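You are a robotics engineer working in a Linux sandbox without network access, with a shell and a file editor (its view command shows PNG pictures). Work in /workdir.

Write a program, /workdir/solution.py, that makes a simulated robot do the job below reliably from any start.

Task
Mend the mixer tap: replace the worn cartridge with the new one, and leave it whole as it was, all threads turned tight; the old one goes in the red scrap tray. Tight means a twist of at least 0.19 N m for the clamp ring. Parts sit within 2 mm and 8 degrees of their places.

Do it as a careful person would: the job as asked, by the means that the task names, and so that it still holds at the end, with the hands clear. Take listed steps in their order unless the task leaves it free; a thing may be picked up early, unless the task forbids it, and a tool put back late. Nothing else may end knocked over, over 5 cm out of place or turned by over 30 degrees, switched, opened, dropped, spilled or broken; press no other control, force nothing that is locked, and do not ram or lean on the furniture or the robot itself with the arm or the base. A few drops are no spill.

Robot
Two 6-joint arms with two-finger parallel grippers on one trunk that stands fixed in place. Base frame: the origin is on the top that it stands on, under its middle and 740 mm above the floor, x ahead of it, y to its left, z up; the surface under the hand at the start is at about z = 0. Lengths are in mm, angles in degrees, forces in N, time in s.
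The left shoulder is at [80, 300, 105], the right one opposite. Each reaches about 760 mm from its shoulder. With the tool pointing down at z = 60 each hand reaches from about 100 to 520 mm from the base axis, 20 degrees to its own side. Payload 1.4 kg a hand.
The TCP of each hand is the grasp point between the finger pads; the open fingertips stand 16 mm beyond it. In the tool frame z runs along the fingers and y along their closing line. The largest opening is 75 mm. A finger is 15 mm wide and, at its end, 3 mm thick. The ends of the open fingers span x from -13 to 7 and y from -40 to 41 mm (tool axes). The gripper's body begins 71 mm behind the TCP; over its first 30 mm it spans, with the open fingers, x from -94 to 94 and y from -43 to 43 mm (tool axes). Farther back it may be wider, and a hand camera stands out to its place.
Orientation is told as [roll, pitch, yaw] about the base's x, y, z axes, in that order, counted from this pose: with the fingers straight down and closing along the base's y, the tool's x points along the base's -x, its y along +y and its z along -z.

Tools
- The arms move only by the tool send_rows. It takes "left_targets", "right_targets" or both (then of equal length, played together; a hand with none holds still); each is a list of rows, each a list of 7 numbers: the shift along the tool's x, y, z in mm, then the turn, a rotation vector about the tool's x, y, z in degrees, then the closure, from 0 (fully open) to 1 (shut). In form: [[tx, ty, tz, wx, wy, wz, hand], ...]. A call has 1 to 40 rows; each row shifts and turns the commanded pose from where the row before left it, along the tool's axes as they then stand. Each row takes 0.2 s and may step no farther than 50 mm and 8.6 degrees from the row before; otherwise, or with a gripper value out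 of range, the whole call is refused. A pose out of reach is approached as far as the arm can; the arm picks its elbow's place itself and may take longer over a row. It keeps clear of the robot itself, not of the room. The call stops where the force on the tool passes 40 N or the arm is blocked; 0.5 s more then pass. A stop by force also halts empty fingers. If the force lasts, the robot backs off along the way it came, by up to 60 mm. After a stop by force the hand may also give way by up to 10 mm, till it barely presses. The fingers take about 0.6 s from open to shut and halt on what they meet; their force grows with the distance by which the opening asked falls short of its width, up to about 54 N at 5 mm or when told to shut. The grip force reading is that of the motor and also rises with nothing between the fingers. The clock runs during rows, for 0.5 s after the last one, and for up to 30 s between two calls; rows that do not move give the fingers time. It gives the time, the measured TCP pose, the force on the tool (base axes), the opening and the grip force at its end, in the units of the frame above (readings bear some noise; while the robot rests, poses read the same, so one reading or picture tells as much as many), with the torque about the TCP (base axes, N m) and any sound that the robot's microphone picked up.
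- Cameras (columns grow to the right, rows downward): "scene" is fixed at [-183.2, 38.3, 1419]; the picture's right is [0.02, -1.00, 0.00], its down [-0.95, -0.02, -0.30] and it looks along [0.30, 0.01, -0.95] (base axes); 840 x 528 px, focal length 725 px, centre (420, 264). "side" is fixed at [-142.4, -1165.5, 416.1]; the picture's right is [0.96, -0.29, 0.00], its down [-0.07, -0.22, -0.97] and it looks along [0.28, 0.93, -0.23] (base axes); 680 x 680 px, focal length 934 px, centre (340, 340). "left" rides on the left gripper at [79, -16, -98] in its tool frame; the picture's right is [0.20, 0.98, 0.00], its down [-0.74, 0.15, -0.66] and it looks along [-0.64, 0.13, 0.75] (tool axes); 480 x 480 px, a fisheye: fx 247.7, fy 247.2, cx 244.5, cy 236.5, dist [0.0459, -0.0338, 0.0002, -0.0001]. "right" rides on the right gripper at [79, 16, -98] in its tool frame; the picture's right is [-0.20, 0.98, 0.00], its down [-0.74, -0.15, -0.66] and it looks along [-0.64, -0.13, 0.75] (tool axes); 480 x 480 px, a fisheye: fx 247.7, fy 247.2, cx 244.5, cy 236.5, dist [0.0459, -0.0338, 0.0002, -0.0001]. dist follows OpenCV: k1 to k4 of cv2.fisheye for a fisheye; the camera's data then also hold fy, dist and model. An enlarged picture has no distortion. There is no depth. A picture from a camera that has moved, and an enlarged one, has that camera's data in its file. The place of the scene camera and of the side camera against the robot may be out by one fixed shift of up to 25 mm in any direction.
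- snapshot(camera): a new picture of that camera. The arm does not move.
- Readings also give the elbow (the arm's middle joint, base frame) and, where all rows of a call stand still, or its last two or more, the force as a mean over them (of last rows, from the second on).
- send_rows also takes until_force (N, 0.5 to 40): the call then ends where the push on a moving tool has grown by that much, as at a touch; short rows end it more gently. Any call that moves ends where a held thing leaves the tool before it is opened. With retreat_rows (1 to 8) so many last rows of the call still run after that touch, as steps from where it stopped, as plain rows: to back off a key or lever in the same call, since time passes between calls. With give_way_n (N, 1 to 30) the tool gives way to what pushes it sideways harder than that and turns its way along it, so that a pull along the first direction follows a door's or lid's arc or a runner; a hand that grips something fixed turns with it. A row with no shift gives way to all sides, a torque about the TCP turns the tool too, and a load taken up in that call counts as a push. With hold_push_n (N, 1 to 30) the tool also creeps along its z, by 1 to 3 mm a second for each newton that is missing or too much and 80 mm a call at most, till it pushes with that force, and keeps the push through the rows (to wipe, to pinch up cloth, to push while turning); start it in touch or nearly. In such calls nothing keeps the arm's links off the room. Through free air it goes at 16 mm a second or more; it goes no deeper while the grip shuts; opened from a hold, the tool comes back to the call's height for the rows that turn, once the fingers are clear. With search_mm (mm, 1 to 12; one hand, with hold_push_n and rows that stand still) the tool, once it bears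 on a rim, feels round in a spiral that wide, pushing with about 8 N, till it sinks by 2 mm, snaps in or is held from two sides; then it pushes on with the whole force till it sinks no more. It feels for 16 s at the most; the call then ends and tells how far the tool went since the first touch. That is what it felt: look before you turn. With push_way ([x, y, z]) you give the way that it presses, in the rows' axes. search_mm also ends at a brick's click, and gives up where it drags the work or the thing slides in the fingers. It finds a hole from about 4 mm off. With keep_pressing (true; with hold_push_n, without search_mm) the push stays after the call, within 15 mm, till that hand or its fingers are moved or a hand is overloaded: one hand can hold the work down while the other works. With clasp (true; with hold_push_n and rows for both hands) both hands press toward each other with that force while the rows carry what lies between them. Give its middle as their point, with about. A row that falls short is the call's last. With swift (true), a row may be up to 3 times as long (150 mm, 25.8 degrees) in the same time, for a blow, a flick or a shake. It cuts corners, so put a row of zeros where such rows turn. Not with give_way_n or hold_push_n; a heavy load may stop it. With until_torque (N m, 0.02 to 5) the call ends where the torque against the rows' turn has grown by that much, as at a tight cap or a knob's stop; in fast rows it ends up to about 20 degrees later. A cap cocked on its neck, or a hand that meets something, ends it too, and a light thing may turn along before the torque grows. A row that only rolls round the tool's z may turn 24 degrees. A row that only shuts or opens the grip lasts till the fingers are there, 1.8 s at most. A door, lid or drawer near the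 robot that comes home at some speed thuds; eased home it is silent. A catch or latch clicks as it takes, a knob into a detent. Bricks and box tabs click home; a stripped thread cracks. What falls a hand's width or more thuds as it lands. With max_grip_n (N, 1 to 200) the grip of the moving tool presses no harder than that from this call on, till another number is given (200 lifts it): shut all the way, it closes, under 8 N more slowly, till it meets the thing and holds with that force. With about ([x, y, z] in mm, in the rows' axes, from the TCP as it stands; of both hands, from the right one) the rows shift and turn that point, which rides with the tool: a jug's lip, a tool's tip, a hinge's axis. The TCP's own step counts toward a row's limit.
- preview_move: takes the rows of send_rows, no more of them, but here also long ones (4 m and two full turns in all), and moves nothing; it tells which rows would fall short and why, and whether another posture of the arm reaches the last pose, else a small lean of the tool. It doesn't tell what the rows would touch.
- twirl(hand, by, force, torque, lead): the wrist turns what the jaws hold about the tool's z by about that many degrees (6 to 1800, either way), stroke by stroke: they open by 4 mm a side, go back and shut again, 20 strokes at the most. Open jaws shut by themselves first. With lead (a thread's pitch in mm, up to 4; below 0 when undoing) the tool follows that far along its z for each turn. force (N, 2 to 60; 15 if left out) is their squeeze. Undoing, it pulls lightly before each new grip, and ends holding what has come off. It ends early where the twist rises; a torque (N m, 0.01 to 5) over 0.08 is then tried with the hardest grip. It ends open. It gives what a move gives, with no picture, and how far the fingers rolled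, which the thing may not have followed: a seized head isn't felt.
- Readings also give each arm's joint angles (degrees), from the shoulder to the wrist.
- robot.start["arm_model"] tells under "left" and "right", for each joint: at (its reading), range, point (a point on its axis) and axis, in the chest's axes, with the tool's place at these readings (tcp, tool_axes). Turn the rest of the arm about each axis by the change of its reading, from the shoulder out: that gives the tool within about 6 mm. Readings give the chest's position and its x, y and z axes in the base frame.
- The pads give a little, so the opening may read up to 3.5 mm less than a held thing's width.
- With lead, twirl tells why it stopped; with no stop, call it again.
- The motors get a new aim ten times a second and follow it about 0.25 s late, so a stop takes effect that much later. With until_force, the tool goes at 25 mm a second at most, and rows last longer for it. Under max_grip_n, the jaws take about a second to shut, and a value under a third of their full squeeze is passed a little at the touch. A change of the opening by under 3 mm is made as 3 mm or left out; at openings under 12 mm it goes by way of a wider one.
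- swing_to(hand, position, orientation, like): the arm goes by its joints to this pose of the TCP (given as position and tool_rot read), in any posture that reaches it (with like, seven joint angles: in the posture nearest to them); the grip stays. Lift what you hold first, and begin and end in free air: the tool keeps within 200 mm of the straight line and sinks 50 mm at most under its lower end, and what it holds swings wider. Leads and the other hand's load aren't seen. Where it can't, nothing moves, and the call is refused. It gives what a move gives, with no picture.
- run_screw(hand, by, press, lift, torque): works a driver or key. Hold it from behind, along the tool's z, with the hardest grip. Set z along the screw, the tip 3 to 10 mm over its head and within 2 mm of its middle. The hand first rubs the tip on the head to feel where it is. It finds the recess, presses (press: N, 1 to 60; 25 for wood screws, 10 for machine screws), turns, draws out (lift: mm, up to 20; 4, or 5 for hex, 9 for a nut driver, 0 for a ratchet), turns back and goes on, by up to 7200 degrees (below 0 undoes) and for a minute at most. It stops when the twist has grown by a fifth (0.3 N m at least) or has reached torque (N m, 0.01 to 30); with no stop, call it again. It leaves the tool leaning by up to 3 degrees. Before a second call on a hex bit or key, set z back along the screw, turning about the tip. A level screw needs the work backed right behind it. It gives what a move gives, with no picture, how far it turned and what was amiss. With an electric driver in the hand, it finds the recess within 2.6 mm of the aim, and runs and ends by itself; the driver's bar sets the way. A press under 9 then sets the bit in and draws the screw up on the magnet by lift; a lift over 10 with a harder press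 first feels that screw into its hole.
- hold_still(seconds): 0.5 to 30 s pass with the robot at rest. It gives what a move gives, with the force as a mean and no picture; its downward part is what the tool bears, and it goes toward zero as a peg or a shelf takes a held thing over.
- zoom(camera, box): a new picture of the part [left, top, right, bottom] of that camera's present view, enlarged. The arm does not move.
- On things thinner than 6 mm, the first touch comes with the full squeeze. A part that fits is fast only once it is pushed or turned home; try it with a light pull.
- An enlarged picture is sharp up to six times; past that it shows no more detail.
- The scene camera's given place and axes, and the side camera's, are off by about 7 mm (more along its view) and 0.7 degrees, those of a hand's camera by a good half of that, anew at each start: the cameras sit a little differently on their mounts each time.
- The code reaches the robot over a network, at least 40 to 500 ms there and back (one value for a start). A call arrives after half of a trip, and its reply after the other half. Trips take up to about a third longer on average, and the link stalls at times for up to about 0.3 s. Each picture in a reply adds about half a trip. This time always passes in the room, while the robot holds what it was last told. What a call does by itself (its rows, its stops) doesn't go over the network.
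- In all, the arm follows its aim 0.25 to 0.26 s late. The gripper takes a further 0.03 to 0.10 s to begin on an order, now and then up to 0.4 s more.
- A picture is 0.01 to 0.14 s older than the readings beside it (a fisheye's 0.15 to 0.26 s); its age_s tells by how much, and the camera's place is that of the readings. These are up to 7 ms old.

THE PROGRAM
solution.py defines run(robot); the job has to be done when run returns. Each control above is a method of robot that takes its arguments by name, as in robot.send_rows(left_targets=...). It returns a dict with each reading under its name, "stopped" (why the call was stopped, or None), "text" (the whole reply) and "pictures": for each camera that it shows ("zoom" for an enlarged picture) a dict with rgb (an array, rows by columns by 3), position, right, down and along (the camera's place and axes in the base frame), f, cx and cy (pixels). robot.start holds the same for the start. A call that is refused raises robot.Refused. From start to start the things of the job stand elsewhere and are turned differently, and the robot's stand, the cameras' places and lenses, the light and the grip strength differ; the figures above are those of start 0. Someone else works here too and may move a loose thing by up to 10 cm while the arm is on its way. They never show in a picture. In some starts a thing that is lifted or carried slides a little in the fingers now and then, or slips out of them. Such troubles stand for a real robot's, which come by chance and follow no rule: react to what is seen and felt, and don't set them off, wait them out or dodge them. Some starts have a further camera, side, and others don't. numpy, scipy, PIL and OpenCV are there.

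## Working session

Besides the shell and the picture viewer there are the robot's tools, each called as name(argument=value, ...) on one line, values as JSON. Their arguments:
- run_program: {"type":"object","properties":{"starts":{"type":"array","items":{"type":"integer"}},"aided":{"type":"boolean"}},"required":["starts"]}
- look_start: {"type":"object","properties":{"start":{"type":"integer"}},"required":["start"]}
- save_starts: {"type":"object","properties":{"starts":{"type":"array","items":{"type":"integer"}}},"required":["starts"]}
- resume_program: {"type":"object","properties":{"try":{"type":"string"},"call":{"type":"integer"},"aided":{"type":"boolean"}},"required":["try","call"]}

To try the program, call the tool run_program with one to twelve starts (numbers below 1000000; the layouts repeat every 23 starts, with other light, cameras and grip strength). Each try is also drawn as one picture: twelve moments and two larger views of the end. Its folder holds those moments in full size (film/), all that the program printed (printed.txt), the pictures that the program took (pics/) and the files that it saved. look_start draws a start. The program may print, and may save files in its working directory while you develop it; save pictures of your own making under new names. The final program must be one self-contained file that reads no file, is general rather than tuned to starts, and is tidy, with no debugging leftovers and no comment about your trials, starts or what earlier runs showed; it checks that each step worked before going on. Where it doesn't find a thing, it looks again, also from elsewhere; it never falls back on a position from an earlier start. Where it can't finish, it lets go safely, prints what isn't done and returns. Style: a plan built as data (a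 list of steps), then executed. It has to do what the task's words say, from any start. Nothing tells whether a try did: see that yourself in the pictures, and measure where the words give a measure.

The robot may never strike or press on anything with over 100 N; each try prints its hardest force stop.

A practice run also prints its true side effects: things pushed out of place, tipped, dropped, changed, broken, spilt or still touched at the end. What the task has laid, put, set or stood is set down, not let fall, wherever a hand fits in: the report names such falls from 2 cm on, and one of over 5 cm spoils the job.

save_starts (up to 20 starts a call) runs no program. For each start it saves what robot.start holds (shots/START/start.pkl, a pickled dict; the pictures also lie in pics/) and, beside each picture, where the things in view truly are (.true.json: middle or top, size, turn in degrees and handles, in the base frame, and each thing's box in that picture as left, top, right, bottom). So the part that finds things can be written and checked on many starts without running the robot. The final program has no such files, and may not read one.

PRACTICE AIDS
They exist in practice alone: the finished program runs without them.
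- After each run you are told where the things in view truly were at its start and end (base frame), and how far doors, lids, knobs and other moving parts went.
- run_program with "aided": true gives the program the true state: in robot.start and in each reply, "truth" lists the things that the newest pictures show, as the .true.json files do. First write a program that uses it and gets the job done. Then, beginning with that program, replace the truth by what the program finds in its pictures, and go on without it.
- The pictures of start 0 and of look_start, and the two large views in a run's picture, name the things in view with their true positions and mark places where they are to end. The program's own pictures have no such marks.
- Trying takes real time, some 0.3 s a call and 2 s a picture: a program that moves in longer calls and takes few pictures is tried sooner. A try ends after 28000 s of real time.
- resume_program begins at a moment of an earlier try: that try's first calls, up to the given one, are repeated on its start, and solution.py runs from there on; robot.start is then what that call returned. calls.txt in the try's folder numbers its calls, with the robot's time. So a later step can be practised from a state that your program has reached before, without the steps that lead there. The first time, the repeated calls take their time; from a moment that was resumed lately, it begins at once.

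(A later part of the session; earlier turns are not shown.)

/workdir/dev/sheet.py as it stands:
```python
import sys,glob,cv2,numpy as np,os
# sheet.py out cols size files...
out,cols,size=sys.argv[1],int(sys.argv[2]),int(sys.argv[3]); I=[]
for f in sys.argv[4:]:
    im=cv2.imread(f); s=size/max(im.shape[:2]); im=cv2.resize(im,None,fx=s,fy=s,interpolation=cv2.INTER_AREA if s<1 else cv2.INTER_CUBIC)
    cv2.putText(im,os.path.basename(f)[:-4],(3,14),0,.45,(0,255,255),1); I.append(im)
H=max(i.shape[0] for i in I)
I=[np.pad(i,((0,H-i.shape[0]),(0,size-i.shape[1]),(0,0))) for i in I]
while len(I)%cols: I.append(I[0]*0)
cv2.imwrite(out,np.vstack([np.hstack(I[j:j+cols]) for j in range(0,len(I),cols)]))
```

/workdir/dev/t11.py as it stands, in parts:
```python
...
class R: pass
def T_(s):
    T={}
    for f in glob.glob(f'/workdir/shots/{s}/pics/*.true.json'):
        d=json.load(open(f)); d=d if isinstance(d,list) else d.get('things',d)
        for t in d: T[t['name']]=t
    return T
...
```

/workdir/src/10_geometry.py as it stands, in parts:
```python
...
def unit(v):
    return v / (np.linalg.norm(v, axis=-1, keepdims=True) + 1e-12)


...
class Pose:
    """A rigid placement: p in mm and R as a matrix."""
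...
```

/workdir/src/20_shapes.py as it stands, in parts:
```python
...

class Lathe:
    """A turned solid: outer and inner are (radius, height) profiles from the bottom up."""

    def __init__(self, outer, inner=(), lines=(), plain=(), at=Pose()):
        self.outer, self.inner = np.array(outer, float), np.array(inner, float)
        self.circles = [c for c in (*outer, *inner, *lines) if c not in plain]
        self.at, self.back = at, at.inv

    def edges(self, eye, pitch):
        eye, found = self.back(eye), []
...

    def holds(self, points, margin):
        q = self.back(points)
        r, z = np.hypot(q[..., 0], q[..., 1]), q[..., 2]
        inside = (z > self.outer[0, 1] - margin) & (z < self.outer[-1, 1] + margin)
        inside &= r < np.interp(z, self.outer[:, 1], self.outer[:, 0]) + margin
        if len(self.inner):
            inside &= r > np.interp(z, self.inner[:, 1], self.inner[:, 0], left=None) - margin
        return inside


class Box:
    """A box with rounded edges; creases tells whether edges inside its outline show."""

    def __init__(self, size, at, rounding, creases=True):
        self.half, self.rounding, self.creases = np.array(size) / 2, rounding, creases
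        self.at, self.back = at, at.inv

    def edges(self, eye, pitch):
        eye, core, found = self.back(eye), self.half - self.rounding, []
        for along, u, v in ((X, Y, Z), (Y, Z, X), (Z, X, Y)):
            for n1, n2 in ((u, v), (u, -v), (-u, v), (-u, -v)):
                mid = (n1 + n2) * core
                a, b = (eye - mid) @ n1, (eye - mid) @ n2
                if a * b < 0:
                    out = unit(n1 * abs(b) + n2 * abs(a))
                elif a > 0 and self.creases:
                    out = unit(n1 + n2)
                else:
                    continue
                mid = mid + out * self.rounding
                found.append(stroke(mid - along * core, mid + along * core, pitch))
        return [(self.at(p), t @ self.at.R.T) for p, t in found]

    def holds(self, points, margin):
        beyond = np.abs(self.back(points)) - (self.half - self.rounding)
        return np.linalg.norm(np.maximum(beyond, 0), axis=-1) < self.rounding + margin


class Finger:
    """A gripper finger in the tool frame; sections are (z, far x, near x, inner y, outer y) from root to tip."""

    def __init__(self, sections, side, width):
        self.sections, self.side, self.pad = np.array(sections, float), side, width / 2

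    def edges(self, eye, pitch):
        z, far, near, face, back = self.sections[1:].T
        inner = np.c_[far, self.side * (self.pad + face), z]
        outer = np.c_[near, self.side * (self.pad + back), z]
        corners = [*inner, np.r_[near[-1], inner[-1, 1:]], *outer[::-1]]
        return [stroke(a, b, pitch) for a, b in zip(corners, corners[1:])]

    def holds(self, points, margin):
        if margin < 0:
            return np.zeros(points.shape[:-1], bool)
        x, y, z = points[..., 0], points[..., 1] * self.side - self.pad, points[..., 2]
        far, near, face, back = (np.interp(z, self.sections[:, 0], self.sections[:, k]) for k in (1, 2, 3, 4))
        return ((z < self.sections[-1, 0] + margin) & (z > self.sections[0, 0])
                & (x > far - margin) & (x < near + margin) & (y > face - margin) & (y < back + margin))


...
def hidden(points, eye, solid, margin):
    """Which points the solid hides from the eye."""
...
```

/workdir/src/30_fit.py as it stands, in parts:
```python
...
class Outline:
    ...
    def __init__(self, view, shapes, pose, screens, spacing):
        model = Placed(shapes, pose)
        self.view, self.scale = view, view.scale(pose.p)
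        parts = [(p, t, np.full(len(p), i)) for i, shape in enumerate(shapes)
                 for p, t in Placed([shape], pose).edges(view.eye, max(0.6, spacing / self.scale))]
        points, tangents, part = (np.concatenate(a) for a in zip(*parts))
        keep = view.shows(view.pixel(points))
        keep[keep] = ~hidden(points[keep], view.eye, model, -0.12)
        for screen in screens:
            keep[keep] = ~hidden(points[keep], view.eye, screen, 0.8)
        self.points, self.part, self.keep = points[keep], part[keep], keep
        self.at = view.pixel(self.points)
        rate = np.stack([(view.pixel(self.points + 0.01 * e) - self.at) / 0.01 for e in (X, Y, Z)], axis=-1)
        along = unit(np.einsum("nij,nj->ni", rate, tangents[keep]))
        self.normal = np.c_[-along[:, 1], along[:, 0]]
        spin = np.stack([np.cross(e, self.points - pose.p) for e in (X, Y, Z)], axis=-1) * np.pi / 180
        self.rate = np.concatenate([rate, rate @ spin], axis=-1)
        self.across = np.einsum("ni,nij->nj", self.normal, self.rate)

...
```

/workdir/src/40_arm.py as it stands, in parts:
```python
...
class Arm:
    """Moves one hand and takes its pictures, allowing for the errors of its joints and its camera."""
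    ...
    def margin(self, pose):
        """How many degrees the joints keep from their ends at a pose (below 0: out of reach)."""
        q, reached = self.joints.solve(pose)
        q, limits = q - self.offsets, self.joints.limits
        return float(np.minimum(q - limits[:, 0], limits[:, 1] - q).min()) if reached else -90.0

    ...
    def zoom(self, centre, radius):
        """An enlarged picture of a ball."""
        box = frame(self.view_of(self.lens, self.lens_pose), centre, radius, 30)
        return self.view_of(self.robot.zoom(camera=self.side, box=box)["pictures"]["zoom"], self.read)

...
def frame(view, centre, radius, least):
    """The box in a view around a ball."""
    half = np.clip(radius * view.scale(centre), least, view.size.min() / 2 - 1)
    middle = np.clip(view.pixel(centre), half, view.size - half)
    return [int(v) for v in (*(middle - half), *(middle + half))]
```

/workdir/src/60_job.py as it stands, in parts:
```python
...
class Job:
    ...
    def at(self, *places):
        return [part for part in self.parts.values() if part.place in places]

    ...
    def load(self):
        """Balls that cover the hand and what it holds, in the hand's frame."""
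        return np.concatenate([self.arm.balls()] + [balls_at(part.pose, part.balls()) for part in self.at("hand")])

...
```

```bash
cd /workdir && cat runs/017_start4/log.txt | cut -c1-700; tail -30 runs/016_start21/log.txt | cut -c1-250; grep -h "stopped" runs/*/calls.txt | head -3 | cut -c1-600; head -5 runs/017_start4/calls.txt | cut -c1-400
```

```text
start [ 396.9 -294.5  123.1] [ 0.5  1.5 -0.2]
clock: 4.0
left_position: [397.2, 295.6, 112.7]
left_tool_rot: [-0.3, 0.9, 0.1]
left_wrist_force: [-0.2, 0.1, -0.8]
left_wrist_torque: [0.03, 0.0, 0.02]
left_grip_width: 75.0
left_grasp_force: 0.1
left_joint angles: [0.5, 25.3, 0.0, 76.5, 79.1, 89.7, 0.6]
left_elbow: [193.0, 299.1, 344.0]
right_position: [330.0, -298.8, 200.2]
right_tool_rot: [0.1, -24.5, -0.2]
right_wrist_force: [2.5, -0.4, 1.7]
right_wrist_torque: [0.01, 0.03, -0.03]
right_grip_width: 75.0
right_grasp_force: 0.0
right_joint angles: [0.2, -11.1, 0.0, 98.0, 68.6, 90.0, 0.4]
right_elbow: [28.9, -300.1, 363.8]
chest position: [-0.1, 0.1, 105.2]
chest axes: [[1.0, 0.0, 0.0], [0.0, 1.0, 0.0], [0.0, 0.0, 1.0]]
[-0.24, -0.48, 0.55, -0.57, -0.08, -0.4]
[-0.09, 0.04, -0.21, 0.17, 0.0, -0.09] cart [ 0.2 -0.5  0.7  0.   0.   0. ] F [-1.6 -0.3 -0.4] [0.0, -0.01, -0.01] 
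[0.19, -0.28, 0.02, -0.25, 0.03, -0.21] cart [ 1.   0.9  1.1  0.1 -0.5  0.4] F [ 1.3 -0.9  0. ] [-0.01, 0.02, -0.03] 
[-0.35, -0.19, -0.05, -0.07, 0.02, -0.15] cart [ 0.3 -1.8  1.  -0.1 -0.3 -0.2] F [ 0.4  0.3 -0.3] [-0.03, 0.0, 0.0] 
[-0.09, 0.49, -0.19, 0.31, -0.0, -0.49] cart [-0.3 -0.8 -1.2  0.   0.6  0.4] F [ 1.5 -1.2  0.9] [0.0, -0.04, 0.02] 
[-0.1, 0.25, -0.72, 0.37, -0.01, -0.4] cart [ 1.2 -1.   1.5 -0.  -0.1  0.3] F [-0.6  0.8 -0.6] [-0.01, 0.01, -0.01] 
[-0.05, -0.54, 0.02, -0.19, -0.0, -0.55] cart [ 0.9 -0.3  2.9  0.  -0.7  0.5] F [1.6 0.7 0.3] [-0.01, 0.07, 0.02] 
[0.02, -0.01, -0.14, 0.03, 0.07, 0.12] cart [ 0.5 -0.2  0.6 -0.1 -0.1 -0.1] F [-0.2  0.5  0.7] [0.0, 0.0, -0.02] 
[0.16, -0.21, -0.01, -0.18, 0.07, -0.24] cart [ 0.8  0.5  1.1 -0.1 -0.4  0.4] F [-0.4  0.  -1.3] [0.01, -0.03, 0.04] 
[-0.26, -0.28, -0.11, -0.31, -0.12, -0.66] cart [ 1.2 -1.6  1.1 -0.1 -0.7  0.4] F [0.4 0.5 0.1] [0.02, -0.01, 0.03] 
[-0.05, -0.12, -0.16, 0.18, -0.01, -0.55] cart [ 0.2 -0.2  1.1 -0.  -0.1  0.5] F [-0.2 -1.4 -0.3] [-0.01, 0.01, 0.01] 
[-0.13, -0.01, -0.08, -0.07, -0.12, -0.03] cart [ 0.5 -0.5  0.4  0.  -0.2 -0.1] F [ 0.9 -0.8  0.9] [0.0, 0.01, -0.04] 
[-0.08, 0.17, -0.07, -0.07, -0.1, -0.48] cart [ 0.6 -0.6 -0.4  0.1 -0.   0.4] F [0.3 0.3 0.7] [-0.01, -0.02, -0.02] 
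no shake
[-0.49, -0.64, -0.41, 0.22, -0.67, -0.83] cart [-0.2 -0.5  3.9  0.2 -1.   0.4] F [ 0.3  0.6 -2.2] [0.01, -0.06, 0.02] 
[-0.19, -0.37, 0.16, -0.36, -0.51, -0.45] cart [ 0.9  0.1  0.5  0.2 -0.7  0.3] F [-0.5  0.7  0.2] [-0.03, 0.02, 0.01] 
[-0.24, 0.49, -0.68, 0.51, -0.6, -0.45] cart [0.9 0.2 1.2 0.6 0.1 0.3] F [-0.7 -0.4 -1. ] [-0.05, 0.01, -0.02] 
[-0.23, -0.26, 0.19, -0.46, -0.6, -0.49] cart [ 1.3  0.1 -0.   0.3 -0.7  0.4] F [ 1.4 -0.1  1.1] [0.0, 0.06, 0.0] 
touch
[-1.94, -0.74, 2.02, -2.3, 0.19, 0.85] cart [-4.9 -4.4 -6.1 -0.6 -0.8 -2.8] F [ 1.5 -0.1  0.3] [0.04, 0.03, 0.02] 
[-2.01, 5.21, 10.78, -17.1, 0.15, 0.78] cart [ -4.9  -4.7 -55.9  -0.7  -0.9  -2.8] F [-0.3 -0.2  0.3] [0.0, 0.03, 0.04] 
[ 204.9 -435.3   45.9] [np.float64(40.0), np.float64(37.4), np.float64(34.8), np.float64(32.3), np.float64(29.7), np.float64(27.2), np.float64(24.6), np.float64(22.1), np.float64(19.5), np.float64(17.0), np.float64(14.5), np.float64(12.0), np.float64(9.5), np.float64(7.0), np.float64(4.6), np.float64(2.1), np.float64(-0.3), np.float64(-2.8), np.float64(-5.2), np.float64(-7.6), np.float64(-10.0)]
[-2.01, -0.81, 2.03, -2.34, 0.15, 0.78] cart [-4.9 -4.7 -5.9 -0.7 -0.9 -2.8] F [ 1.3 -1.1  0.7] [0.04, 0.01, 0.01] 
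[-1.99, 5.23, 10.76, -17.11, 0.16, 0.8] cart [ -4.8  -4.7 -55.9  -0.7  -0.9  -2.8] F [0.2 0.  0.4] [0.02, 0.0, 0.03] 
[ 204.8 -435.3   45.9] [np.float64(40.0), np.float64(37.4), np.float64(34.8), np.float64(32.3), np.float64(29.7), np.float64(27.2), np.float64(24.6), np.float64(22.1), np.float64(19.5), np.float64(17.0), np.float64(14.5), np.float64(12.0), np.float64(9.5), np.float64(7.0), np.float64(4.6), np.float64(2.1), np.float64(-0.3), np.float64(-2.8), np.float64(-5.2), np.float64(-7.6), np.float64(-10.0)]
[-2.12, -0.59, 1.96, -2.28, 0.04, 0.67] cart [-5.1 -4.7 -6.3 -0.5 -0.8 -2.8] F [ 1.  -0.5  1.4] [0.03, 0.02, 0.03] 
clock: 98.6
left_position: [397.1, 295.7, 112.7]
left_tool_rot: [-0.3, 0.9, 0.1]
left_wrist_force: [-0.3, 0.2, 0.3]
left_wrist_torque: [0.01, 0.04, 0.0]
left_grip_width: 75.0
left_grasp_force: 0.1
left_joint angles: [0.5, 25.3, 0.0, 76.5, 79.1, 89.7, 0.6]
left_elbow: [193.0, 299.1, 344.0]
right_position: [206.5, -437.5, 43.2]
right_tool_rot: [-0.1, -19.1, -37.2]
right_wrist_force: [1.0, -0.5, 1.4]
right_wrist_torque: [0.03, 0.02, 0.03]
right_grip_width: 0.0
right_grasp_force: 34.5
right_joint angles: [-43.5, -22.2, 0.0, 140.8, 42.4, 88.0, -6.0]
right_elbow: [1.9, -244.8, 349.2]
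right hand out of reach, approached as far as the arm can: row 4 (row 4: the arm would meet the robot's body; short by 5.0 mm and 1.0 degrees)
right joints allow a turn about the tool's z of: [140.0, -120.0]
chest position: [-0.1, 0.1, 105.2]
chest axes: [[1.0, 0.0, 0.0], [0.0, 1.0, 0.0], [0.0, 0.0, 1.0]]
push [-0.4 -0.  84.5] | t 424.1 [ 288.  -119.6  154.8] F [-0.6 -0.6  6. ] T [-0.05, 0.08, -0.01] w 8.0 60.0 
push [-0.4 -0.1 81.2] | t 425.2 [ 288.  -119.5  151.5] F [0.6 0.2 6.2] T [-0.07, 0.06, 0.02] w 8.0 59.9 
push [-0.6 -0.1 78.4] | t 426.3 [ 288.3 -119.4  148.7] F [-0.5 -1.   6.9] T [-0.03, 0.02, 0.02] w 8.0 60.1 
push [-0.7 -0.  77.7] | t 427.4 [ 288.3 -119.7  148. ] F [-0.1 -0.1 10.3] T [-0.15, 0.17, -0.01] w 8.0 59.7 
push [-0.8 -0.  77.6] | t 428.4 [ 288.  -119.9  147.9] F [ 0.  -0.3 11.7] T [-0.19, 0.2, -0.03] w 8.0 60.6 
push [-0.6 -0.1 77.6] | t 429.5 [ 287.4 -120.1  147.8] F [-0.7 -0.3 12.8] T [-0.19, 0.22, 0.01] w 8.0 59.7 
push [-0.4 -0.6 77.6] | t 430.6 [ 286.9 -119.9  147.7] F [-0.9 -1.2 13.6] T [-0.22, 0.25, -0.01] w 8.0 60.0 
push [-0.6 -0.5 77.2] | t 431.7 [ 286.7 -120.2  147.3] F [-1.7 -1.  16.3] T [-0.26, 0.29, 0.0] w 8.0 60.5 
push [-0.6 -0.7 77.2] | t 432.7 [ 286.5 -120.2  147.3] F [-2.2 -1.8 15.6] T [-0.27, 0.27, 0.0] w 8.0 59.2 
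push [-0.8 -0.8 77. ] | t 433.8 [ 286.4 -120.2  147. ] F [-2.  -1.7 17.8] T [-0.27, 0.3, 0.0] w 8.0 59.3 
push [-1.  -0.8 77. ] | t 434.9 [ 286.3 -120.4  146.9] F [-2.6 -1.8 19.6] T [-0.3, 0.3, -0.07] w 8.0 59.7 
push [-1.5 -0.7 76.7] | t 436.0 [ 286.5 -120.5  146.6] F [-4.  -2.2 21.8] T [-0.36, 0.35, -0.06] w 8.0 60.3 
push [-1.8 -0.9 74.7] | t 437.1 [ 286.5 -120.5  144.5] F [-3.4 -3.2 21.1] T [-0.34, 0.31, -0.01] w 8.0 59.8 
push [-2.2 -0.8 74.3] | t 438.1 [ 286.7 -120.7  144. ] F [-4.9 -3.7 23.9] T [-0.37, 0.35, -0.05] w 8.0 59.7 
push [-2.1 -0.8 73.4] | t 439.2 [ 286.4 -120.8  143.1] F [-5.4 -4.3 25.5] T [-0.37, 0.35, -0.02] w 8.0 59.9 
push [-2.1 -0.6 73. ] | t 440.3 [ 286.4 -121.   142.7] F [-6.3 -4.5 26.7] T [-0.39, 0.4, -0.08] w 8.0 59.8 
push [-1.6 -0.2 71.9] | t 441.4 [ 285.9 -121.5  141.6] F [-5.5 -3.9 28.1] T [-0.4, 0.41, -0.02] w 8.0 59.6 
eased | t 442.6 [ 288. -119.  147.] F [-4.  -3.2 14.1] T [-0.17, 0.07, 0.01] w 8.0 59.9 
  #59 tap 0.87 n 775 moved [ 0.5 -0.2 -1.4 -0.2  0.1 -0.2]
  #60 new cartridge on tap 0.90 n 528 moved [ 0.5  0.4  1.2  1.2  0.1 -0.2]
seated [-0.5 -0.3 78.3] 1.1978310856146264 179.819602677145
== 7 set the clamp ring on call 233 real 637
grip clamp ring ease 13.8 tilt 20 off -0
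travel [ 420.1 -203.9   67.7] 15 room -2 wanted -3
  #61 clamp ring on table 0.87 n 565 moved [ 0.4 -0.5 -0.6 -0.1  0.  -0. ]
  #62 clamp ring on table 0.94 n 552 moved [-1.   1.7 -0.1  0.1  0.1 -0. ]
at grip [ 0.6  1.5  2.9  0.2 -0.5 -0.2]
gripped | t 462.1 [ 418.9 -204.    26. ] F [-0.4  0.2  0.4] T [0.01, -0.01, -0.04] w 42.6 60.2 
lifted | t 464.2 [ 413.5 -205.1   38.9] F [-0.7  0.4 -2. ] T [0.01, -0.04, -0.03] w 42.6 60.4 
trouble | t 464.2 [ 413.5 -205.1   38.9] F [-0.7  0.4 -2. ] T [0.01, -0.04, -0.03] w 42.6 60.4 
1 2.6 s send_rows
2 4.0 s swing_to
3 7.7 s send_rows
4 13.4 s send_rows
5 21.2 s send_rows
```

```bash
cd /workdir && grep -rhoE "stopped in row[^']{0,400}" runs/*/*.txt | sed -E 's/[0-9]+(\.[0-9]+)?/N/g' | sort | uniq -c | sort -rn | head -30 | cut -c1-450; cat runs/016_start21/printed.txt | tail -30 | cut -c1-400
```

```text
      6 stopped in row N (right hand): the force on the tool changed by as much as was asked; the commanded pose now lies on the row
      4 stopped in row N (right hand): the force on the tool changed by as much as was asked; the commanded pose now l
      2 stopped in row N (right hand): the force on the tool changed by as muc []
      2 stopped in row N (right hand): the force on the tool changed by as mu []
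TROUBLE set the clamp ring on the clamp ring does not come off
```

```bash
cd /workdir && ls -la --time-style=full-iso runs/007_start*/calls.txt runs/011_start*/calls.txt runs/010*/calls.txt runs/012*/calls.txt runs/016*/{calls.txt,state0.pkl} | cut -c30-; for d in runs/011_start*; do ls -la --time-style=full-iso $d | head -8 | cut -c30-; tail -1 $d/calls.txt; done; cut -d' ' -f4 runs/016_start21/calls.txt | sort | uniq -c; nproc; free -g
```

```text
 1970-01-01 00:00:00.000000000 +0000 runs/007_start1/calls.txt
 1970-01-01 00:00:00.000000000 +0000 runs/007_start10/calls.txt
 1970-01-01 00:00:00.000000000 +0000 runs/007_start12/calls.txt
 1970-01-01 00:00:00.000000000 +0000 runs/007_start15/calls.txt
 1970-01-01 00:00:00.000000000 +0000 runs/007_start21/calls.txt
 1970-01-01 00:00:00.000000000 +0000 runs/007_start3/calls.txt
 1970-01-01 00:00:00.000000000 +0000 runs/007_start7/calls.txt
 1970-01-01 00:00:00.000000000 +0000 runs/007_start8/calls.txt
 1970-01-01 00:00:00.000000000 +0000 runs/010_start21/calls.txt
 1970-01-01 00:00:00.000000000 +0000 runs/011_start10/calls.txt
 1970-01-01 00:00:00.000000000 +0000 runs/011_start21/calls.txt
 1970-01-01 00:00:00.000000000 +0000 runs/011_start3/calls.txt
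 1970-01-01 00:00:00.000000000 +0000 runs/012_start21/calls.txt
 1970-01-01 00:00:00.000000000 +0000 runs/016_start21/calls.txt
 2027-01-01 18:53:23.903977141 +0000 runs/016_start21/state0.pkl

4096 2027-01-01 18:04:59.378398395 +0000 .
4096 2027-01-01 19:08:08.894558231 +0000 ..
 952 1970-01-01 00:00:00.000000000 +0000 calls.txt
4096 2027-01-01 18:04:59.362398395 +0000 film
8612 1970-01-01 00:00:00.000000000 +0000 film.png
0911 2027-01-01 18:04:51.323857772 +0000 log.pkl
 458 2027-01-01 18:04:51.323857772 +0000 log.txt
53 127.7 s zoom

4096 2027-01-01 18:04:51.050398044 +0000 .
4096 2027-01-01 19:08:08.894558231 +0000 ..
 949 1970-01-01 00:00:00.000000000 +0000 calls.txt
4096 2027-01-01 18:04:51.034398043 +0000 film
1364 1970-01-01 00:00:00.000000000 +0000 film.png
0911 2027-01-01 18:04:42.962995742 +0000 log.pkl
 474 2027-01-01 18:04:42.962995742 +0000 log.txt
53 118.9 s zoom

4096 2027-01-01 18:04:43.798397738 +0000 .
4096 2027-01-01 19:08:08.894558231 +0000 ..
 945 1970-01-01 00:00:00.000000000 +0000 calls.txt
4096 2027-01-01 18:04:43.786397738 +0000 film
2366 1970-01-01 00:00:00.000000000 +0000 film.png
0911 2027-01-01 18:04:36.129765875 +0000 log.pkl
 456 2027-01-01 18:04:36.129765875 +0000 log.txt
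53 111.1 s zoom
    162 send_rows
     36 snapshot
     46 zoom
2
               total        used        free      shared  buff/cache   available
Mem:               3           0           3           0           0           3
Swap:              0           0           0
```

```bash
cd /workdir && cat dev/t12.py dev/geofit.py; ls runs/016_start21/pics | head; ls runs/016_start21/pics | wc -l; cat runs/016_start21/pics/$(ls runs/016_start21/pics | grep json | sed -n 8p); du -sh runs; df -h /workdir | tail -1
```

```text
from geofit import *
import cProfile,pstats,time
l=logs('012_start21','ring')[1]
P=tap_parts(); sh=BODY+[Placed(P[k].shapes,P[k].pose) for k in ('worn','ring')]; scr=[Placed(fingers(l['width']),l['tool'])]
def f():
    cov=doubt(l['pose'],3,spin=3,sway=.3,pivot=l['tool'].p); e=l['pose'].shifted([2,-2,1])
    r=fit_pose(l['views'][:1],sh,e,cov,scr); g=fit_pose(l['views'],sh,e,cov,scr,tries=1,near=r); print(r.share,g.share,g.pose.p)
cProfile.run('f()','/tmp/prof'); pstats.Stats('/tmp/prof').sort_stats('cumtime').print_stats(18)
from util import *
globals().update(src())
def geofit(make,par,sig,cases,iters=6,reaches=None,verbose=True):
    """cases: dicts(views(list of (view,key)), pose, expected, cov, screens); make(par,key)->shapes"""
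    names=list(par); p0=dict(par); par=dict(par)
    for it in range(iters):
        reach=(reaches or [8,6,4,3,3,3,3,3,3,3])[it]
        H=np.diag([1/sig.get(n,2.)**2 for n in names]); g=H@np.array([p0[n]-par[n] for n in names]); back=[]; sh=[]
        for c in cases:
            A=[];B=[];m=[];nz=[]
            for v,key in c['views']:
                shapes=make(par,key); o=Outline(v,shapes,c['pose'],c.get('screens',()),5)
                if not len(o.at): continue
                pitch=max(.6,5/o.scale); miss=o.offsets(reach); ok=np.isfinite(miss)
                def pts(s): return np.concatenate([p for x in s for p,t in Placed([x],c['pose']).edges(v.eye,pitch)])
                base=pts(shapes); G=np.zeros((len(o.at),len(names)))
                for j,n in enumerate(names):
                    q=dict(par); q[n]+=1e-3; P=pts(make(q,key))
                    if P.shape==base.shape: G[:,j]=((v.pixel(P[o.keep])-o.at)*o.normal).sum(1)/1e-3
                A.append(o.across[ok]);B.append(G[ok]);m.append(miss[ok]);nz.append(np.full(ok.sum(),max(.5,.1*o.scale))); sh.append(np.mean(np.abs(miss)<max(1,.22*o.scale)))
            A,B,m,nz=map(np.concatenate,(A,B,m,nz)); w=.15/(nz**2+(m*2.5/reach)**2)
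            W=np.linalg.inv(c['cov']); Haa=A.T@(A*w[:,None])+W; Hab=A.T@(B*w[:,None]); ga=A.T@(m*w)+W@c['pose'].twist_to(c['expected'])
            S=np.linalg.solve(Haa,np.c_[Hab,ga]); H+=B.T@(B*w[:,None])-Hab.T@S[:,:-1]; g+=B.T@(m*w)-Hab.T@S[:,-1]; back.append(S)
        d=np.linalg.solve(H,g)
        for n,x in zip(names,d): par[n]+=x
        for c,S in zip(cases,back): c['pose']=c['pose'].nudged(S[:,-1]-S[:,:-1]@d)
        if verbose: print(it,'share %.3f'%np.mean(sh))
    sd=np.sqrt(np.diag(np.linalg.inv(H)))
    print(', '.join('%s=%.2f(%.2f)'%(n,par[n],s) for n,s in zip(names,sd)))
    return par
def toolpose(r,side): return Pose(r[side+'_position'],Rotation.from_euler('xyz',r[side+'_tool_rot'],degrees=True).as_matrix()@np.diag([-1.,1,-1]))
def in_frame(pic,T):
    q=dict(pic); q['position']=T.inv(pic['position'])
    for k in ('right','down','along'): q[k]=T.R.T@pic[k]
    return q
def mkview(d):
    v=View.__new__(View); v.__dict__.update(d); v.smooth=cv2.GaussianBlur(v.rgb.astype(np.float32),(0,0),.8); return v
def logs(path,*tags):
    out=[]
    for l in pickle.load(open(f'/workdir/runs/{path}/log.pkl','rb')):
        if tags and l['tag'] not in tags: continue
        l['views']=[mkview(v) for v in l['views']]
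        for k,v in l.items():
            if isinstance(v,tuple) and len(v)==2 and np.shape(v[1])==(3,3): l[k]=Pose(*v)
        out.append(l)
    return out
000_left.json
000_left.png
000_right.json
000_right.png
000_scene.json
000_scene.png
000_side.json
000_side.png
002_zoom.json
002_zoom.png
172
{"position": [207.6, -92.2, 287.1], "right": [0.4424, 0.8525, 0.2783], "down": [0.4876, -0.4891, 0.7232], "along": [0.7527, -0.1842, -0.6321], "f": 247.7, "cx": 244.5, "cy": 236.5, "fy": 247.2, "dist": [0.0459, -0.0338, 0.0002, -0.0001], "model": "fisheye", "age_s": 0.226}485M	runs
/dev/vda        252G  2.1G   80G   3% /
```

```bash
cd /workdir && python3 - <<'E'
import re
s=open('src/20_shapes.py').read()
s=s.replace('''class Lathe:
    """A turned solid''','''class Solid:
    """A shape placed by at, within the box from low to high of its own frame."""
    SAMPLES = np.linspace(0.02, 0.98, 14) ** 1.5

    def __init__(self, at, low, high):
        self.at, self.back, self.low, self.high = at, at.inv, np.array(low, float), np.array(high, float)

    def hides(self, points, eye, margin):
        """Which points it hides from the eye, when grown by a margin."""
        points = self.back(points)
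        way = unit(self.back(eye) - points) + 1e-9
        ends = np.array([self.low - margin - points, self.high + margin - points]) / way
        enter, leave = np.maximum(ends.min(axis=0).max(axis=1), 0.6), ends.max(axis=0).min(axis=1)
        met = leave > enter
        if met.any():
            steps = enter[met, None] + (leave - enter)[met, None] * self.SAMPLES
            met[met] = self.holds(points[met, None] + way[met, None] * steps[..., None], margin).any(axis=1)
        return met


class Lathe(Solid):
    """A turned solid''')
s=s.replace('''        self.circles = [c for c in (*outer, *inner, *lines) if c not in plain]
        self.at, self.back = at, at.inv
''','''        self.circles = [c for c in (*outer, *inner, *lines) if c not in plain]
        r = self.outer[:, 0].max()
        super().__init__(at, (-r, -r, outer[0][1]), (r, r, outer[-1][1]))
''')
s=s.replace('''    def holds(self, points, margin):
        q = self.back(points)
        r, z = np.hypot(q[..., 0], q[..., 1]), q[..., 2]
        inside = (z > self.outer[0, 1] - margin) & (z < self.outer[-1, 1] + margin)
        inside &= r < np.interp(z, self.outer[:, 1], self.outer[:, 0]) + margin
        if len(self.inner):
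            inside &= r > np.interp(z, self.inner[:, 1], self.inner[:, 0], left=None) - margin
''','''    def holds(self, points, margin):
        r, z = np.hypot(points[..., 0], points[..., 1]), points[..., 2]
        inside = r < np.interp(z, self.outer[:, 1], self.outer[:, 0]) + margin
        if len(self.inner):
            inside &= r > np.interp(z, self.inner[:, 1], self.inner[:, 0]) - margin
''')
s=s.replace('class Box:','class Box(Solid):').replace('''creases
        self.at, self.back = at, at.inv
''','''creases
        super().__init__(at, -self.half, self.half)
''').replace('np.abs(self.back(points)) - (self.half','np.abs(points) - (self.half')
s=s.replace('class Finger:','class Finger(Solid):').replace('''        self.sections, self.side, self.pad = np.array(sections, float), side, width / 2
''','''        self.sections, self.side, self.pad = np.array(sections, float), side, width / 2
        z, far, near, face, back = self.sections.T
        ys = sorted(side * (self.pad + y) for y in (face.min(), back.max()))
        super().__init__(Pose(), (far.min(), ys[0], z.min()), (near.max(), ys[1], z.max()))
''').replace('''        if margin < 0:
            return np.zeros(points.shape[:-1], bool)
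''','').replace('''        return ((z < self.sections[-1, 0] + margin) & (z > self.sections[0, 0])
                & (x > far - margin) & (x < near + margin) & (y > face - margin) & (y < back + margin))
''','''        return (x > far - margin) & (x < near + margin) & (y > face - margin) & (y < back + margin) & (margin > 0)
''')
s=s[:s.index('    def holds(self, points, margin):\n        q = self.back(points)\n        return np.any')]+'''    def hides(self, points, eye, margin):
        points, eye = self.back(points), self.back(eye)
        return np.any([shape.hides(points, eye, margin) for shape in self.shapes], axis=0)


'''
open('src/20_shapes.py','w').write(s)
s=open('src/30_fit.py').read()
s=s.replace("~hidden(points[keep], view.eye, model, -0.12)","~model.hides(points[keep], view.eye, -0.12)").replace("~hidden(points[keep], view.eye, screen, 0.8)","~screen.hides(points[keep], view.eye, 0.8)")
open('src/30_fit.py','w').write(s)
E
cd dev && python3 t12.py | head -50; python3 -c "
import cv2,glob
for f in sorted(glob.glob('/workdir/runs/016_start21/pics/*zoom.png'))[:4]+glob.glob('/workdir/runs/00[3-6]*/pics/*zoom.png')[:12]: print(f,cv2.imread(f).shape)"
```

```text
0.8513119533527697 0.8524590163934426 [ 292.26 -120.99    7.94]
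Fri Jan  1 19:17:40 2027    /tmp/prof

         233803 function calls (231678 primitive calls) in 0.813 seconds

   Ordered by: cumulative time
   List reduced from 260 to 18 due to restriction <18>

   ncalls  tottime  percall  cumtime  percall filename:lineno(function)
        1    0.000    0.000    0.813    0.813 {built-in method builtins.exec}
        1    0.000    0.000    0.813    0.813 <string>:1(<module>)
        1    0.000    0.000    0.813    0.813 /workdir/dev/t12.py:5(f)
        2    0.000    0.000    0.812    0.406 /workdir/src/30_fit.py:188(fit_pose)
        3    0.025    0.008    0.499    0.166 /workdir/src/30_fit.py:148(search_pose)
       48    0.067    0.001    0.359    0.007 /workdir/src/30_fit.py:98(gaps)
       40    0.009    0.000    0.345    0.009 /workdir/src/30_fit.py:79(__init__)
 2843/883    0.001    0.000    0.312    0.000 {built-in method builtins.max}
        7    0.000    0.000    0.312    0.045 /workdir/src/30_fit.py:193(<genexpr>)
        5    0.005    0.001    0.312    0.062 /workdir/src/30_fit.py:170(refine_pose)
       76    0.020    0.000    0.189    0.002 /workdir/src/30_fit.py:58(gaps)
  320/240    0.008    0.000    0.173    0.001 /workdir/src/20_shapes.py:124(edges)
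   160/80    0.001    0.000    0.118    0.001 /workdir/src/20_shapes.py:128(hides)
      360    0.040    0.000    0.113    0.000 /workdir/src/20_shapes.py:16(hides)
      144    0.075    0.001    0.103    0.001 /workdir/src/30_fit.py:101(<genexpr>)
      160    0.025    0.000    0.101    0.001 /workdir/src/20_shapes.py:38(edges)
     6215    0.090    0.000    0.090    0.000 {method 'reduce' of 'numpy.ufunc' objects}
       24    0.074    0.003    0.074    0.003 /workdir/src/10_geometry.py:25(wrap)


/workdir/runs/016_start21/pics/002_zoom.png (480, 480, 3)
/workdir/runs/016_start21/pics/006_zoom.png (480, 480, 3)
/workdir/runs/016_start21/pics/010_zoom.png (480, 480, 3)
/workdir/runs/016_start21/pics/014_zoom.png (480, 480, 3)
/workdir/runs/005_start6/pics/008_zoom.png (480, 480, 3)
/workdir/runs/005_start6/pics/007_zoom.png (480, 480, 3)
/workdir/runs/004_start0/pics/011_zoom.png (528, 840, 3)
/workdir/runs/004_start0/pics/004_zoom.png (528, 840, 3)
/workdir/runs/004_start0/pics/008_zoom.png (528, 840, 3)
/workdir/runs/004_start0/pics/005_zoom.png (680, 680, 3)
/workdir/runs/004_start0/pics/012_zoom.png (480, 480, 3)
/workdir/runs/004_start0/pics/009_zoom.png (528, 840, 3)
/workdir/runs/004_start0/pics/006_zoom.png (680, 680, 3)
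/workdir/runs/004_start0/pics/010_zoom.png (528, 840, 3)
/workdir/runs/004_start0/pics/003_zoom.png (528, 840, 3)
/workdir/runs/004_start0/pics/002_zoom.png (528, 840, 3)
```

```bash
cd /workdir && cat > dev/t13.py <<'E'
from t11 import *
for s in range(23):
    T=T_(s); st=pickle.load(open(f'shots/{s}/start.pkl','rb')); c=st['pictures']['scene']
    f=lambda n: '%4d %4d %4d'%(*T[n]['centre'][:2],T[n]['yaw']) if n in T else '   -    -    -'
    print('%2d'%s,'board',f('mixer tap board'),'| tap',f('dome cover'),'| tray',f('red scrap tray'),'| new',f('new cartridge'),'| leaf',f('mixer tap leaflet'),'| cam',np.round(c['position']).astype(int),int(c['f']),[k for k in T if k not in('mixer tap board','dome cover','red scrap tray','new cartridge','mixer tap leaflet','tap lever','mixer tap body','green t-shirt','worn cartridge','clamp ring')])
E
python3 dev/t13.py; python3 dev/sheet.py v/scenes.jpg 4 420 shots/{1,2,3,5,7,9,11,13,16,18,20,22}/pics/000_scene.png
```

```text
 0 board  330 -120  -90 | tap  370 -108  -99 | tray  331 -265   91 | new  141 -197  145 | leaf  639  257  -90 | cam [-183   38 1419] 725 ['scrap']
 1 board  337 -162  -90 | tap  313 -110 -113 | tray  332 -273  170 | new  250 -369  150 | leaf  613  204  -92 | cam [ 410   62 1089] 424 ['scrap']
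 2 board  316 -206  -94 | tap  265 -158  -96 | tray  343 -403  -94 | new  379 -219 -122 | leaf  636  152  -91 | cam [ 159 -287 1082] 559 ['scrap']
 3 board  309 -189  -83 | tap  257 -132  -60 | tray  371 -378  -83 | new  260 -344   84 | leaf  607  167  -89 | cam [ 320  242 1044] 651 ['scrap']
 4 board  338 -143  -90 | tap  320 -100  -95 | tray  322 -288   48 | new  155 -119 -138 | leaf  624  261  -92 | cam [  68  156 1122] 725 ['scrap', 'water purifier board', 'cotton buds box']
 5 board  302  220  -92 | tap  361  292  -85 | tray  226   26 -144 | new  183  144  -45 | leaf  638  563  -86 | cam [-123  -38 1499] 725 ['scrap']
 6 board  324 -137  -89 | tap  305  -83  -92 | tray  368 -332  -89 | new  283 -274  109 | leaf  626  265  -89 | cam [  91  177 1079] 711 ['scrap']
 7 board  298 -175  -87 | tap  350 -149  -92 | tray  349 -368  -87 | new  249 -277  145 | leaf  634  157  -89 | cam [ 330  262 1038] 700 ['scrap']
 8 board  321 -151  -87 | tap  321 -161  -86 | tray  370 -344  -87 | new  262 -312  149 | leaf  612  267  -88 | cam [ -20  232 1047] 684 ['scrap', 'water purifier board', 'cotton buds box']
 9 board  299 -212  -91 | tap  308 -152  -54 | tray  334 -408  -91 | new  231 -398   27 | leaf  650  159  -93 | cam [ 528 -250 1078] 685 ['scrap']
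10 board  314 -210  -91 | tap  314 -167  -56 | tray  352 -405  -91 | new  226 -429    4 | leaf  629  159  -95 | cam [ 449 -276 1084] 725 ['scrap']
11 board  413 -180  -46 | tap  342 -146  -35 | tray  482 -314 -130 | new  454 -422   30 | leaf  354  371  -48 | cam [ 121 -449 1090] 577 ['scrap', 'water purifier board']
12 board  317 -167  -93 | tap  276 -116  -76 | tray  347 -364  -93 | new  266 -271  100 | leaf  657  262  -91 | cam [  57   91 1110] 725 ['scrap', 'water purifier board']
13 board  328 -243  -87 | tap  377 -239 -105 | tray  377 -436  -87 | new  200 -441  103 | leaf  634  168  -88 | cam [ 330  245 1076] 611 ['scrap', 'brown carton left top flap', 'brown carton front top flap']
14 board  333 -196  -89 | tap  303 -126 -121 | tray  261 -417   14 | new  377 -257  -74 | leaf  636  165  -90 | cam [ 508  165 1057] 436 ['scrap']
15 board  332 -127  -93 | tap  351 -102  -73 | tray  362 -323  -93 | new  263 -264    3 | leaf  630  213  -94 | cam [ 184  118 1094] 725 ['scrap']
16 board  373 -138  -48 | tap  312  -55  -21 | tray  298 -319   40 | new  435 -189  -18 | leaf  354  364  -46 | cam [ 138 -244 1098] 607 ['scrap', 'water purifier board']
17 board  292 -177  -90 | tap  319  -86  -84 | tray  331 -373  -90 | new  200 -349 -113 | leaf  619  157  -92 | cam [ 149  118 1094] 725 ['scrap']
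18 board  311 -210  -91 | tap  275 -137  -88 | tray  204 -432  158 | new  364 -263 -110 | leaf  651  217  -90 | cam [-194  148 1423] 725 ['scrap']
19 board  330 -120  -90 | tap  350 -104  -68 | tray  370 -315  -90 | new  115 -155   33 | leaf  625  253  -89 | cam [  44   60 1137] 557 ['scrap']
20 board  320 -207  -98 | tap  270 -183 -114 | tray  331 -406  -98 | new  178 -388 -162 | leaf  635  155  -90 | cam [  39 -290 1093] 509 ['scrap']
21 board  319 -147  -89 | tap  296 -117  -76 | tray  362 -341  -89 | new  265 -301  -18 | leaf  656  213  -94 | cam [  77   12 1095] 725 ['scrap']
22 board  325 -152  -89 | tap  307 -112 -105 | tray  370 -346  -89 | new  290 -327  131 | leaf  638  212  -85 | cam [ 207  171 1066] 702 ['scrap', 'water purifier board', 'scent sachets box', 'red tape gun', 'brown carton left wall', 'cotton buds box']
```

View /workdir/v/scenes.jpg

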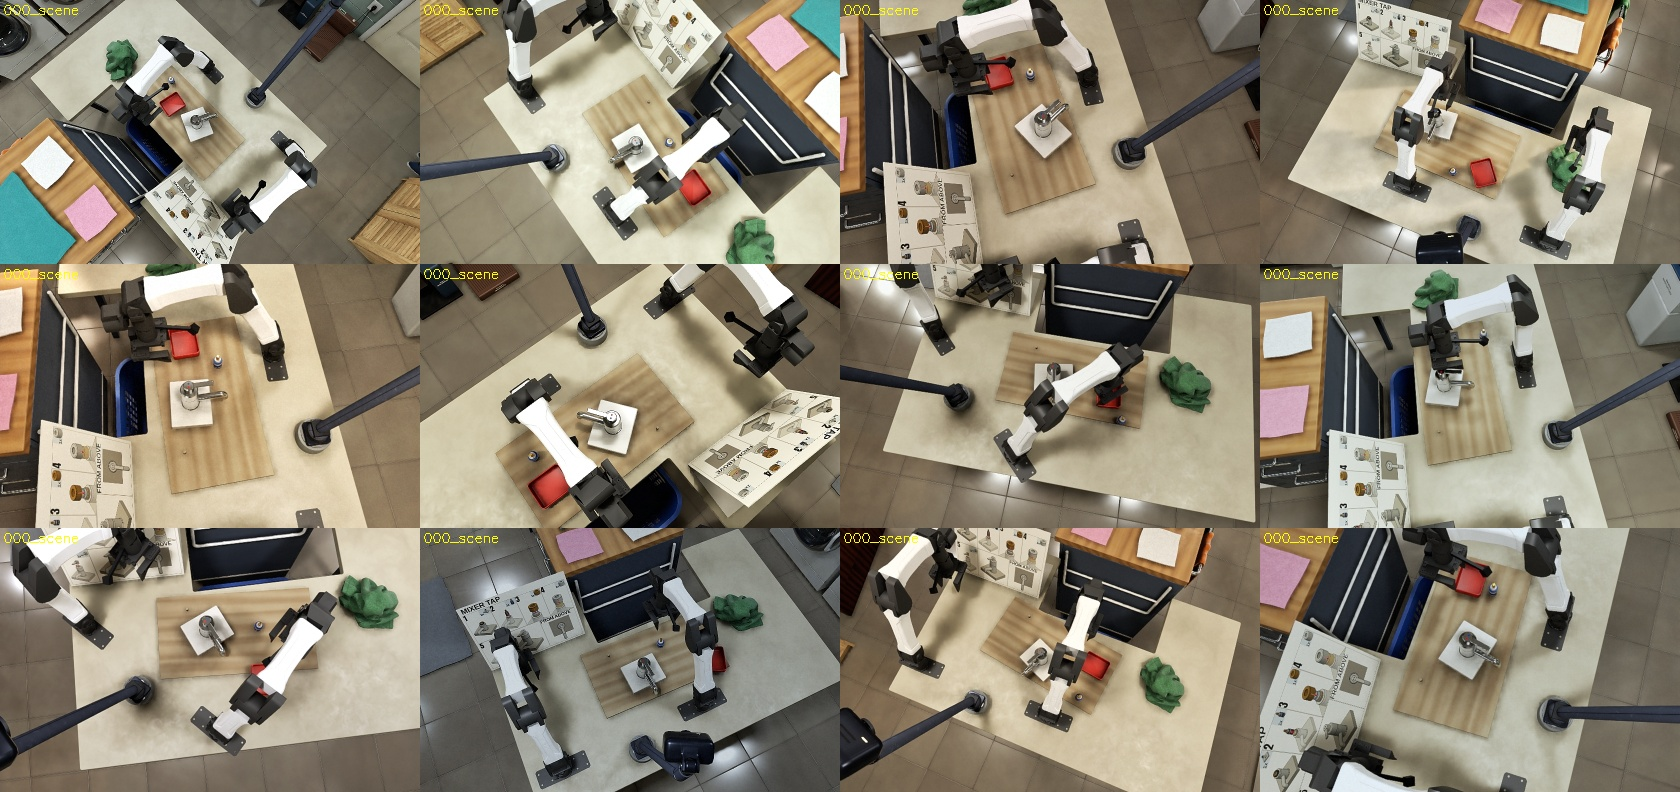

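```bash
cd /workdir && cat > dev/t14.py <<'E'
from t11 import *
for s in range(23):
    T=T_(s)
    o=[(k,np.round(v['centre']).astype(int).tolist(),v.get('size')) for k,v in T.items() if 'centre' in v and k not in('mixer tap board','dome cover','red scrap tray','new cartridge','mixer tap leaflet','tap lever','mixer tap body','worn cartridge','clamp ring')]
    print(s,o)
print(T['scrap'],T['mixer tap leaflet'],T['red scrap tray'])
r=R(); r.start=pickle.load(open(f'shots/0/start.pkl','rb')); a=Arm(r,'right'); print(a.joints.limits,a.joints.axes,a.joints.points)
E
python3 dev/t14.py | cut -c1-330
```

```text
0 [('green t-shirt', [361, -602, 32], None)]
1 [('green t-shirt', [361, -652, 32], None)]
2 [('green t-shirt', [361, -702, 32], None)]
3 [('green t-shirt', [361, -702, 32], None)]
4 [('green t-shirt', [361, -602, 32], None), ('water purifier board', [310, -30, -168], [860.0, 330.0, 24.0]), ('cotton buds box', [205, 228, -276], [72.0, 46.0, 32.0])]
5 [('green t-shirt', [361, -302, 32], None)]
6 [('green t-shirt', [361, -602, 32], None)]
7 [('green t-shirt', [361, -702, 32], None)]
8 [('green t-shirt', [361, -602, 32], None), ('water purifier board', [310, -30, -168], [860.0, 330.0, 24.0]), ('cotton buds box', [205, 228, -276], [72.0, 46.0, 32.0])]
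9 [('green t-shirt', [361, -702, 32], None)]
10 [('green t-shirt', [361, -702, 32], None)]
11 [('water purifier board', [311, -85, -168], [860.0, 330.0, 24.0]), ('green t-shirt', [751, -453, 32], None)]
12 [('green t-shirt', [361, -602, 32], None), ('water purifier board', [310, -30, -168], [860.0, 330.0, 24.0])]
13 [('green t-shirt', [361, -702, 32], None), ('brown carton left top flap', [235, -230, -284], None), ('brown carton front top flap', [231, -195, -290], None)]
14 [('green t-shirt', [361, -702, 32], None)]
15 [('green t-shirt', [361, -652, 32], None)]
16 [('water purifier board', [311, -85, -168], [860.0, 330.0, 24.0]), ('green t-shirt', [751, -453, 32], None)]
17 [('green t-shirt', [361, -702, 32], None)]
18 [('green t-shirt', [361, -652, 32], None)]
19 [('green t-shirt', [361, -602, 32], None)]
20 [('green t-shirt', [361, -702, 32], None)]
21 [('green t-shirt', [361, -652, 32], None)]
22 [('green t-shirt', [361, -652, 32], None), ('water purifier board', [310, -80, -168], [860.0, 330.0, 24.0]), ('scent sachets box', [305, 182, -277], [64.0, 48.0, 30.0]), ('red tape gun', [308, -407, -263], [307.0, 125.0, 58.0]), ('brown carton left wall', [320, -180, -284], None), ('cotton buds box', [205, 178, -276], [72.0, 
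{'name': 'scrap', 'top': [370.0, -346.0, 12.0], 'size': [104.0, 84.0], 'yaw': -89.0} {'name': 'mixer tap leaflet', 'centre': [638.0, 212.0, 133.0], 'size': [420.0, 193.0, 265.0], 'yaw': -85.0, 'tilt': 0, 'foot_top_z': [0.0, 265.0], 'box': [-37, 246, 361, 513]} {'name': 'red scrap tray', 'centre': [370.0, -346.0, 22.0], 'size': [
[[-148.  173.]
 [ -88.  118.]
 [   2.  175.]
 [ -88.   88.]
 [   2.  178.]
 [-118.  118.]] [[ 0.    0.    1.  ]
 [-0.01  1.    0.  ]
 [-0.01  1.    0.  ]
 [-0.01  1.    0.  ]
 [-1.   -0.01  0.01]
 [-0.01  0.01 -1.  ]] [[  60.  -300.    64.1]
 [  80.  -299.8  105. ]
 [ 192.9 -298.8  343.7]
 [ 444.3 -296.5  364.6]
 [ 483.2 -296.2  290.3]
 [ 443.4 -296.3  255.3]]
```

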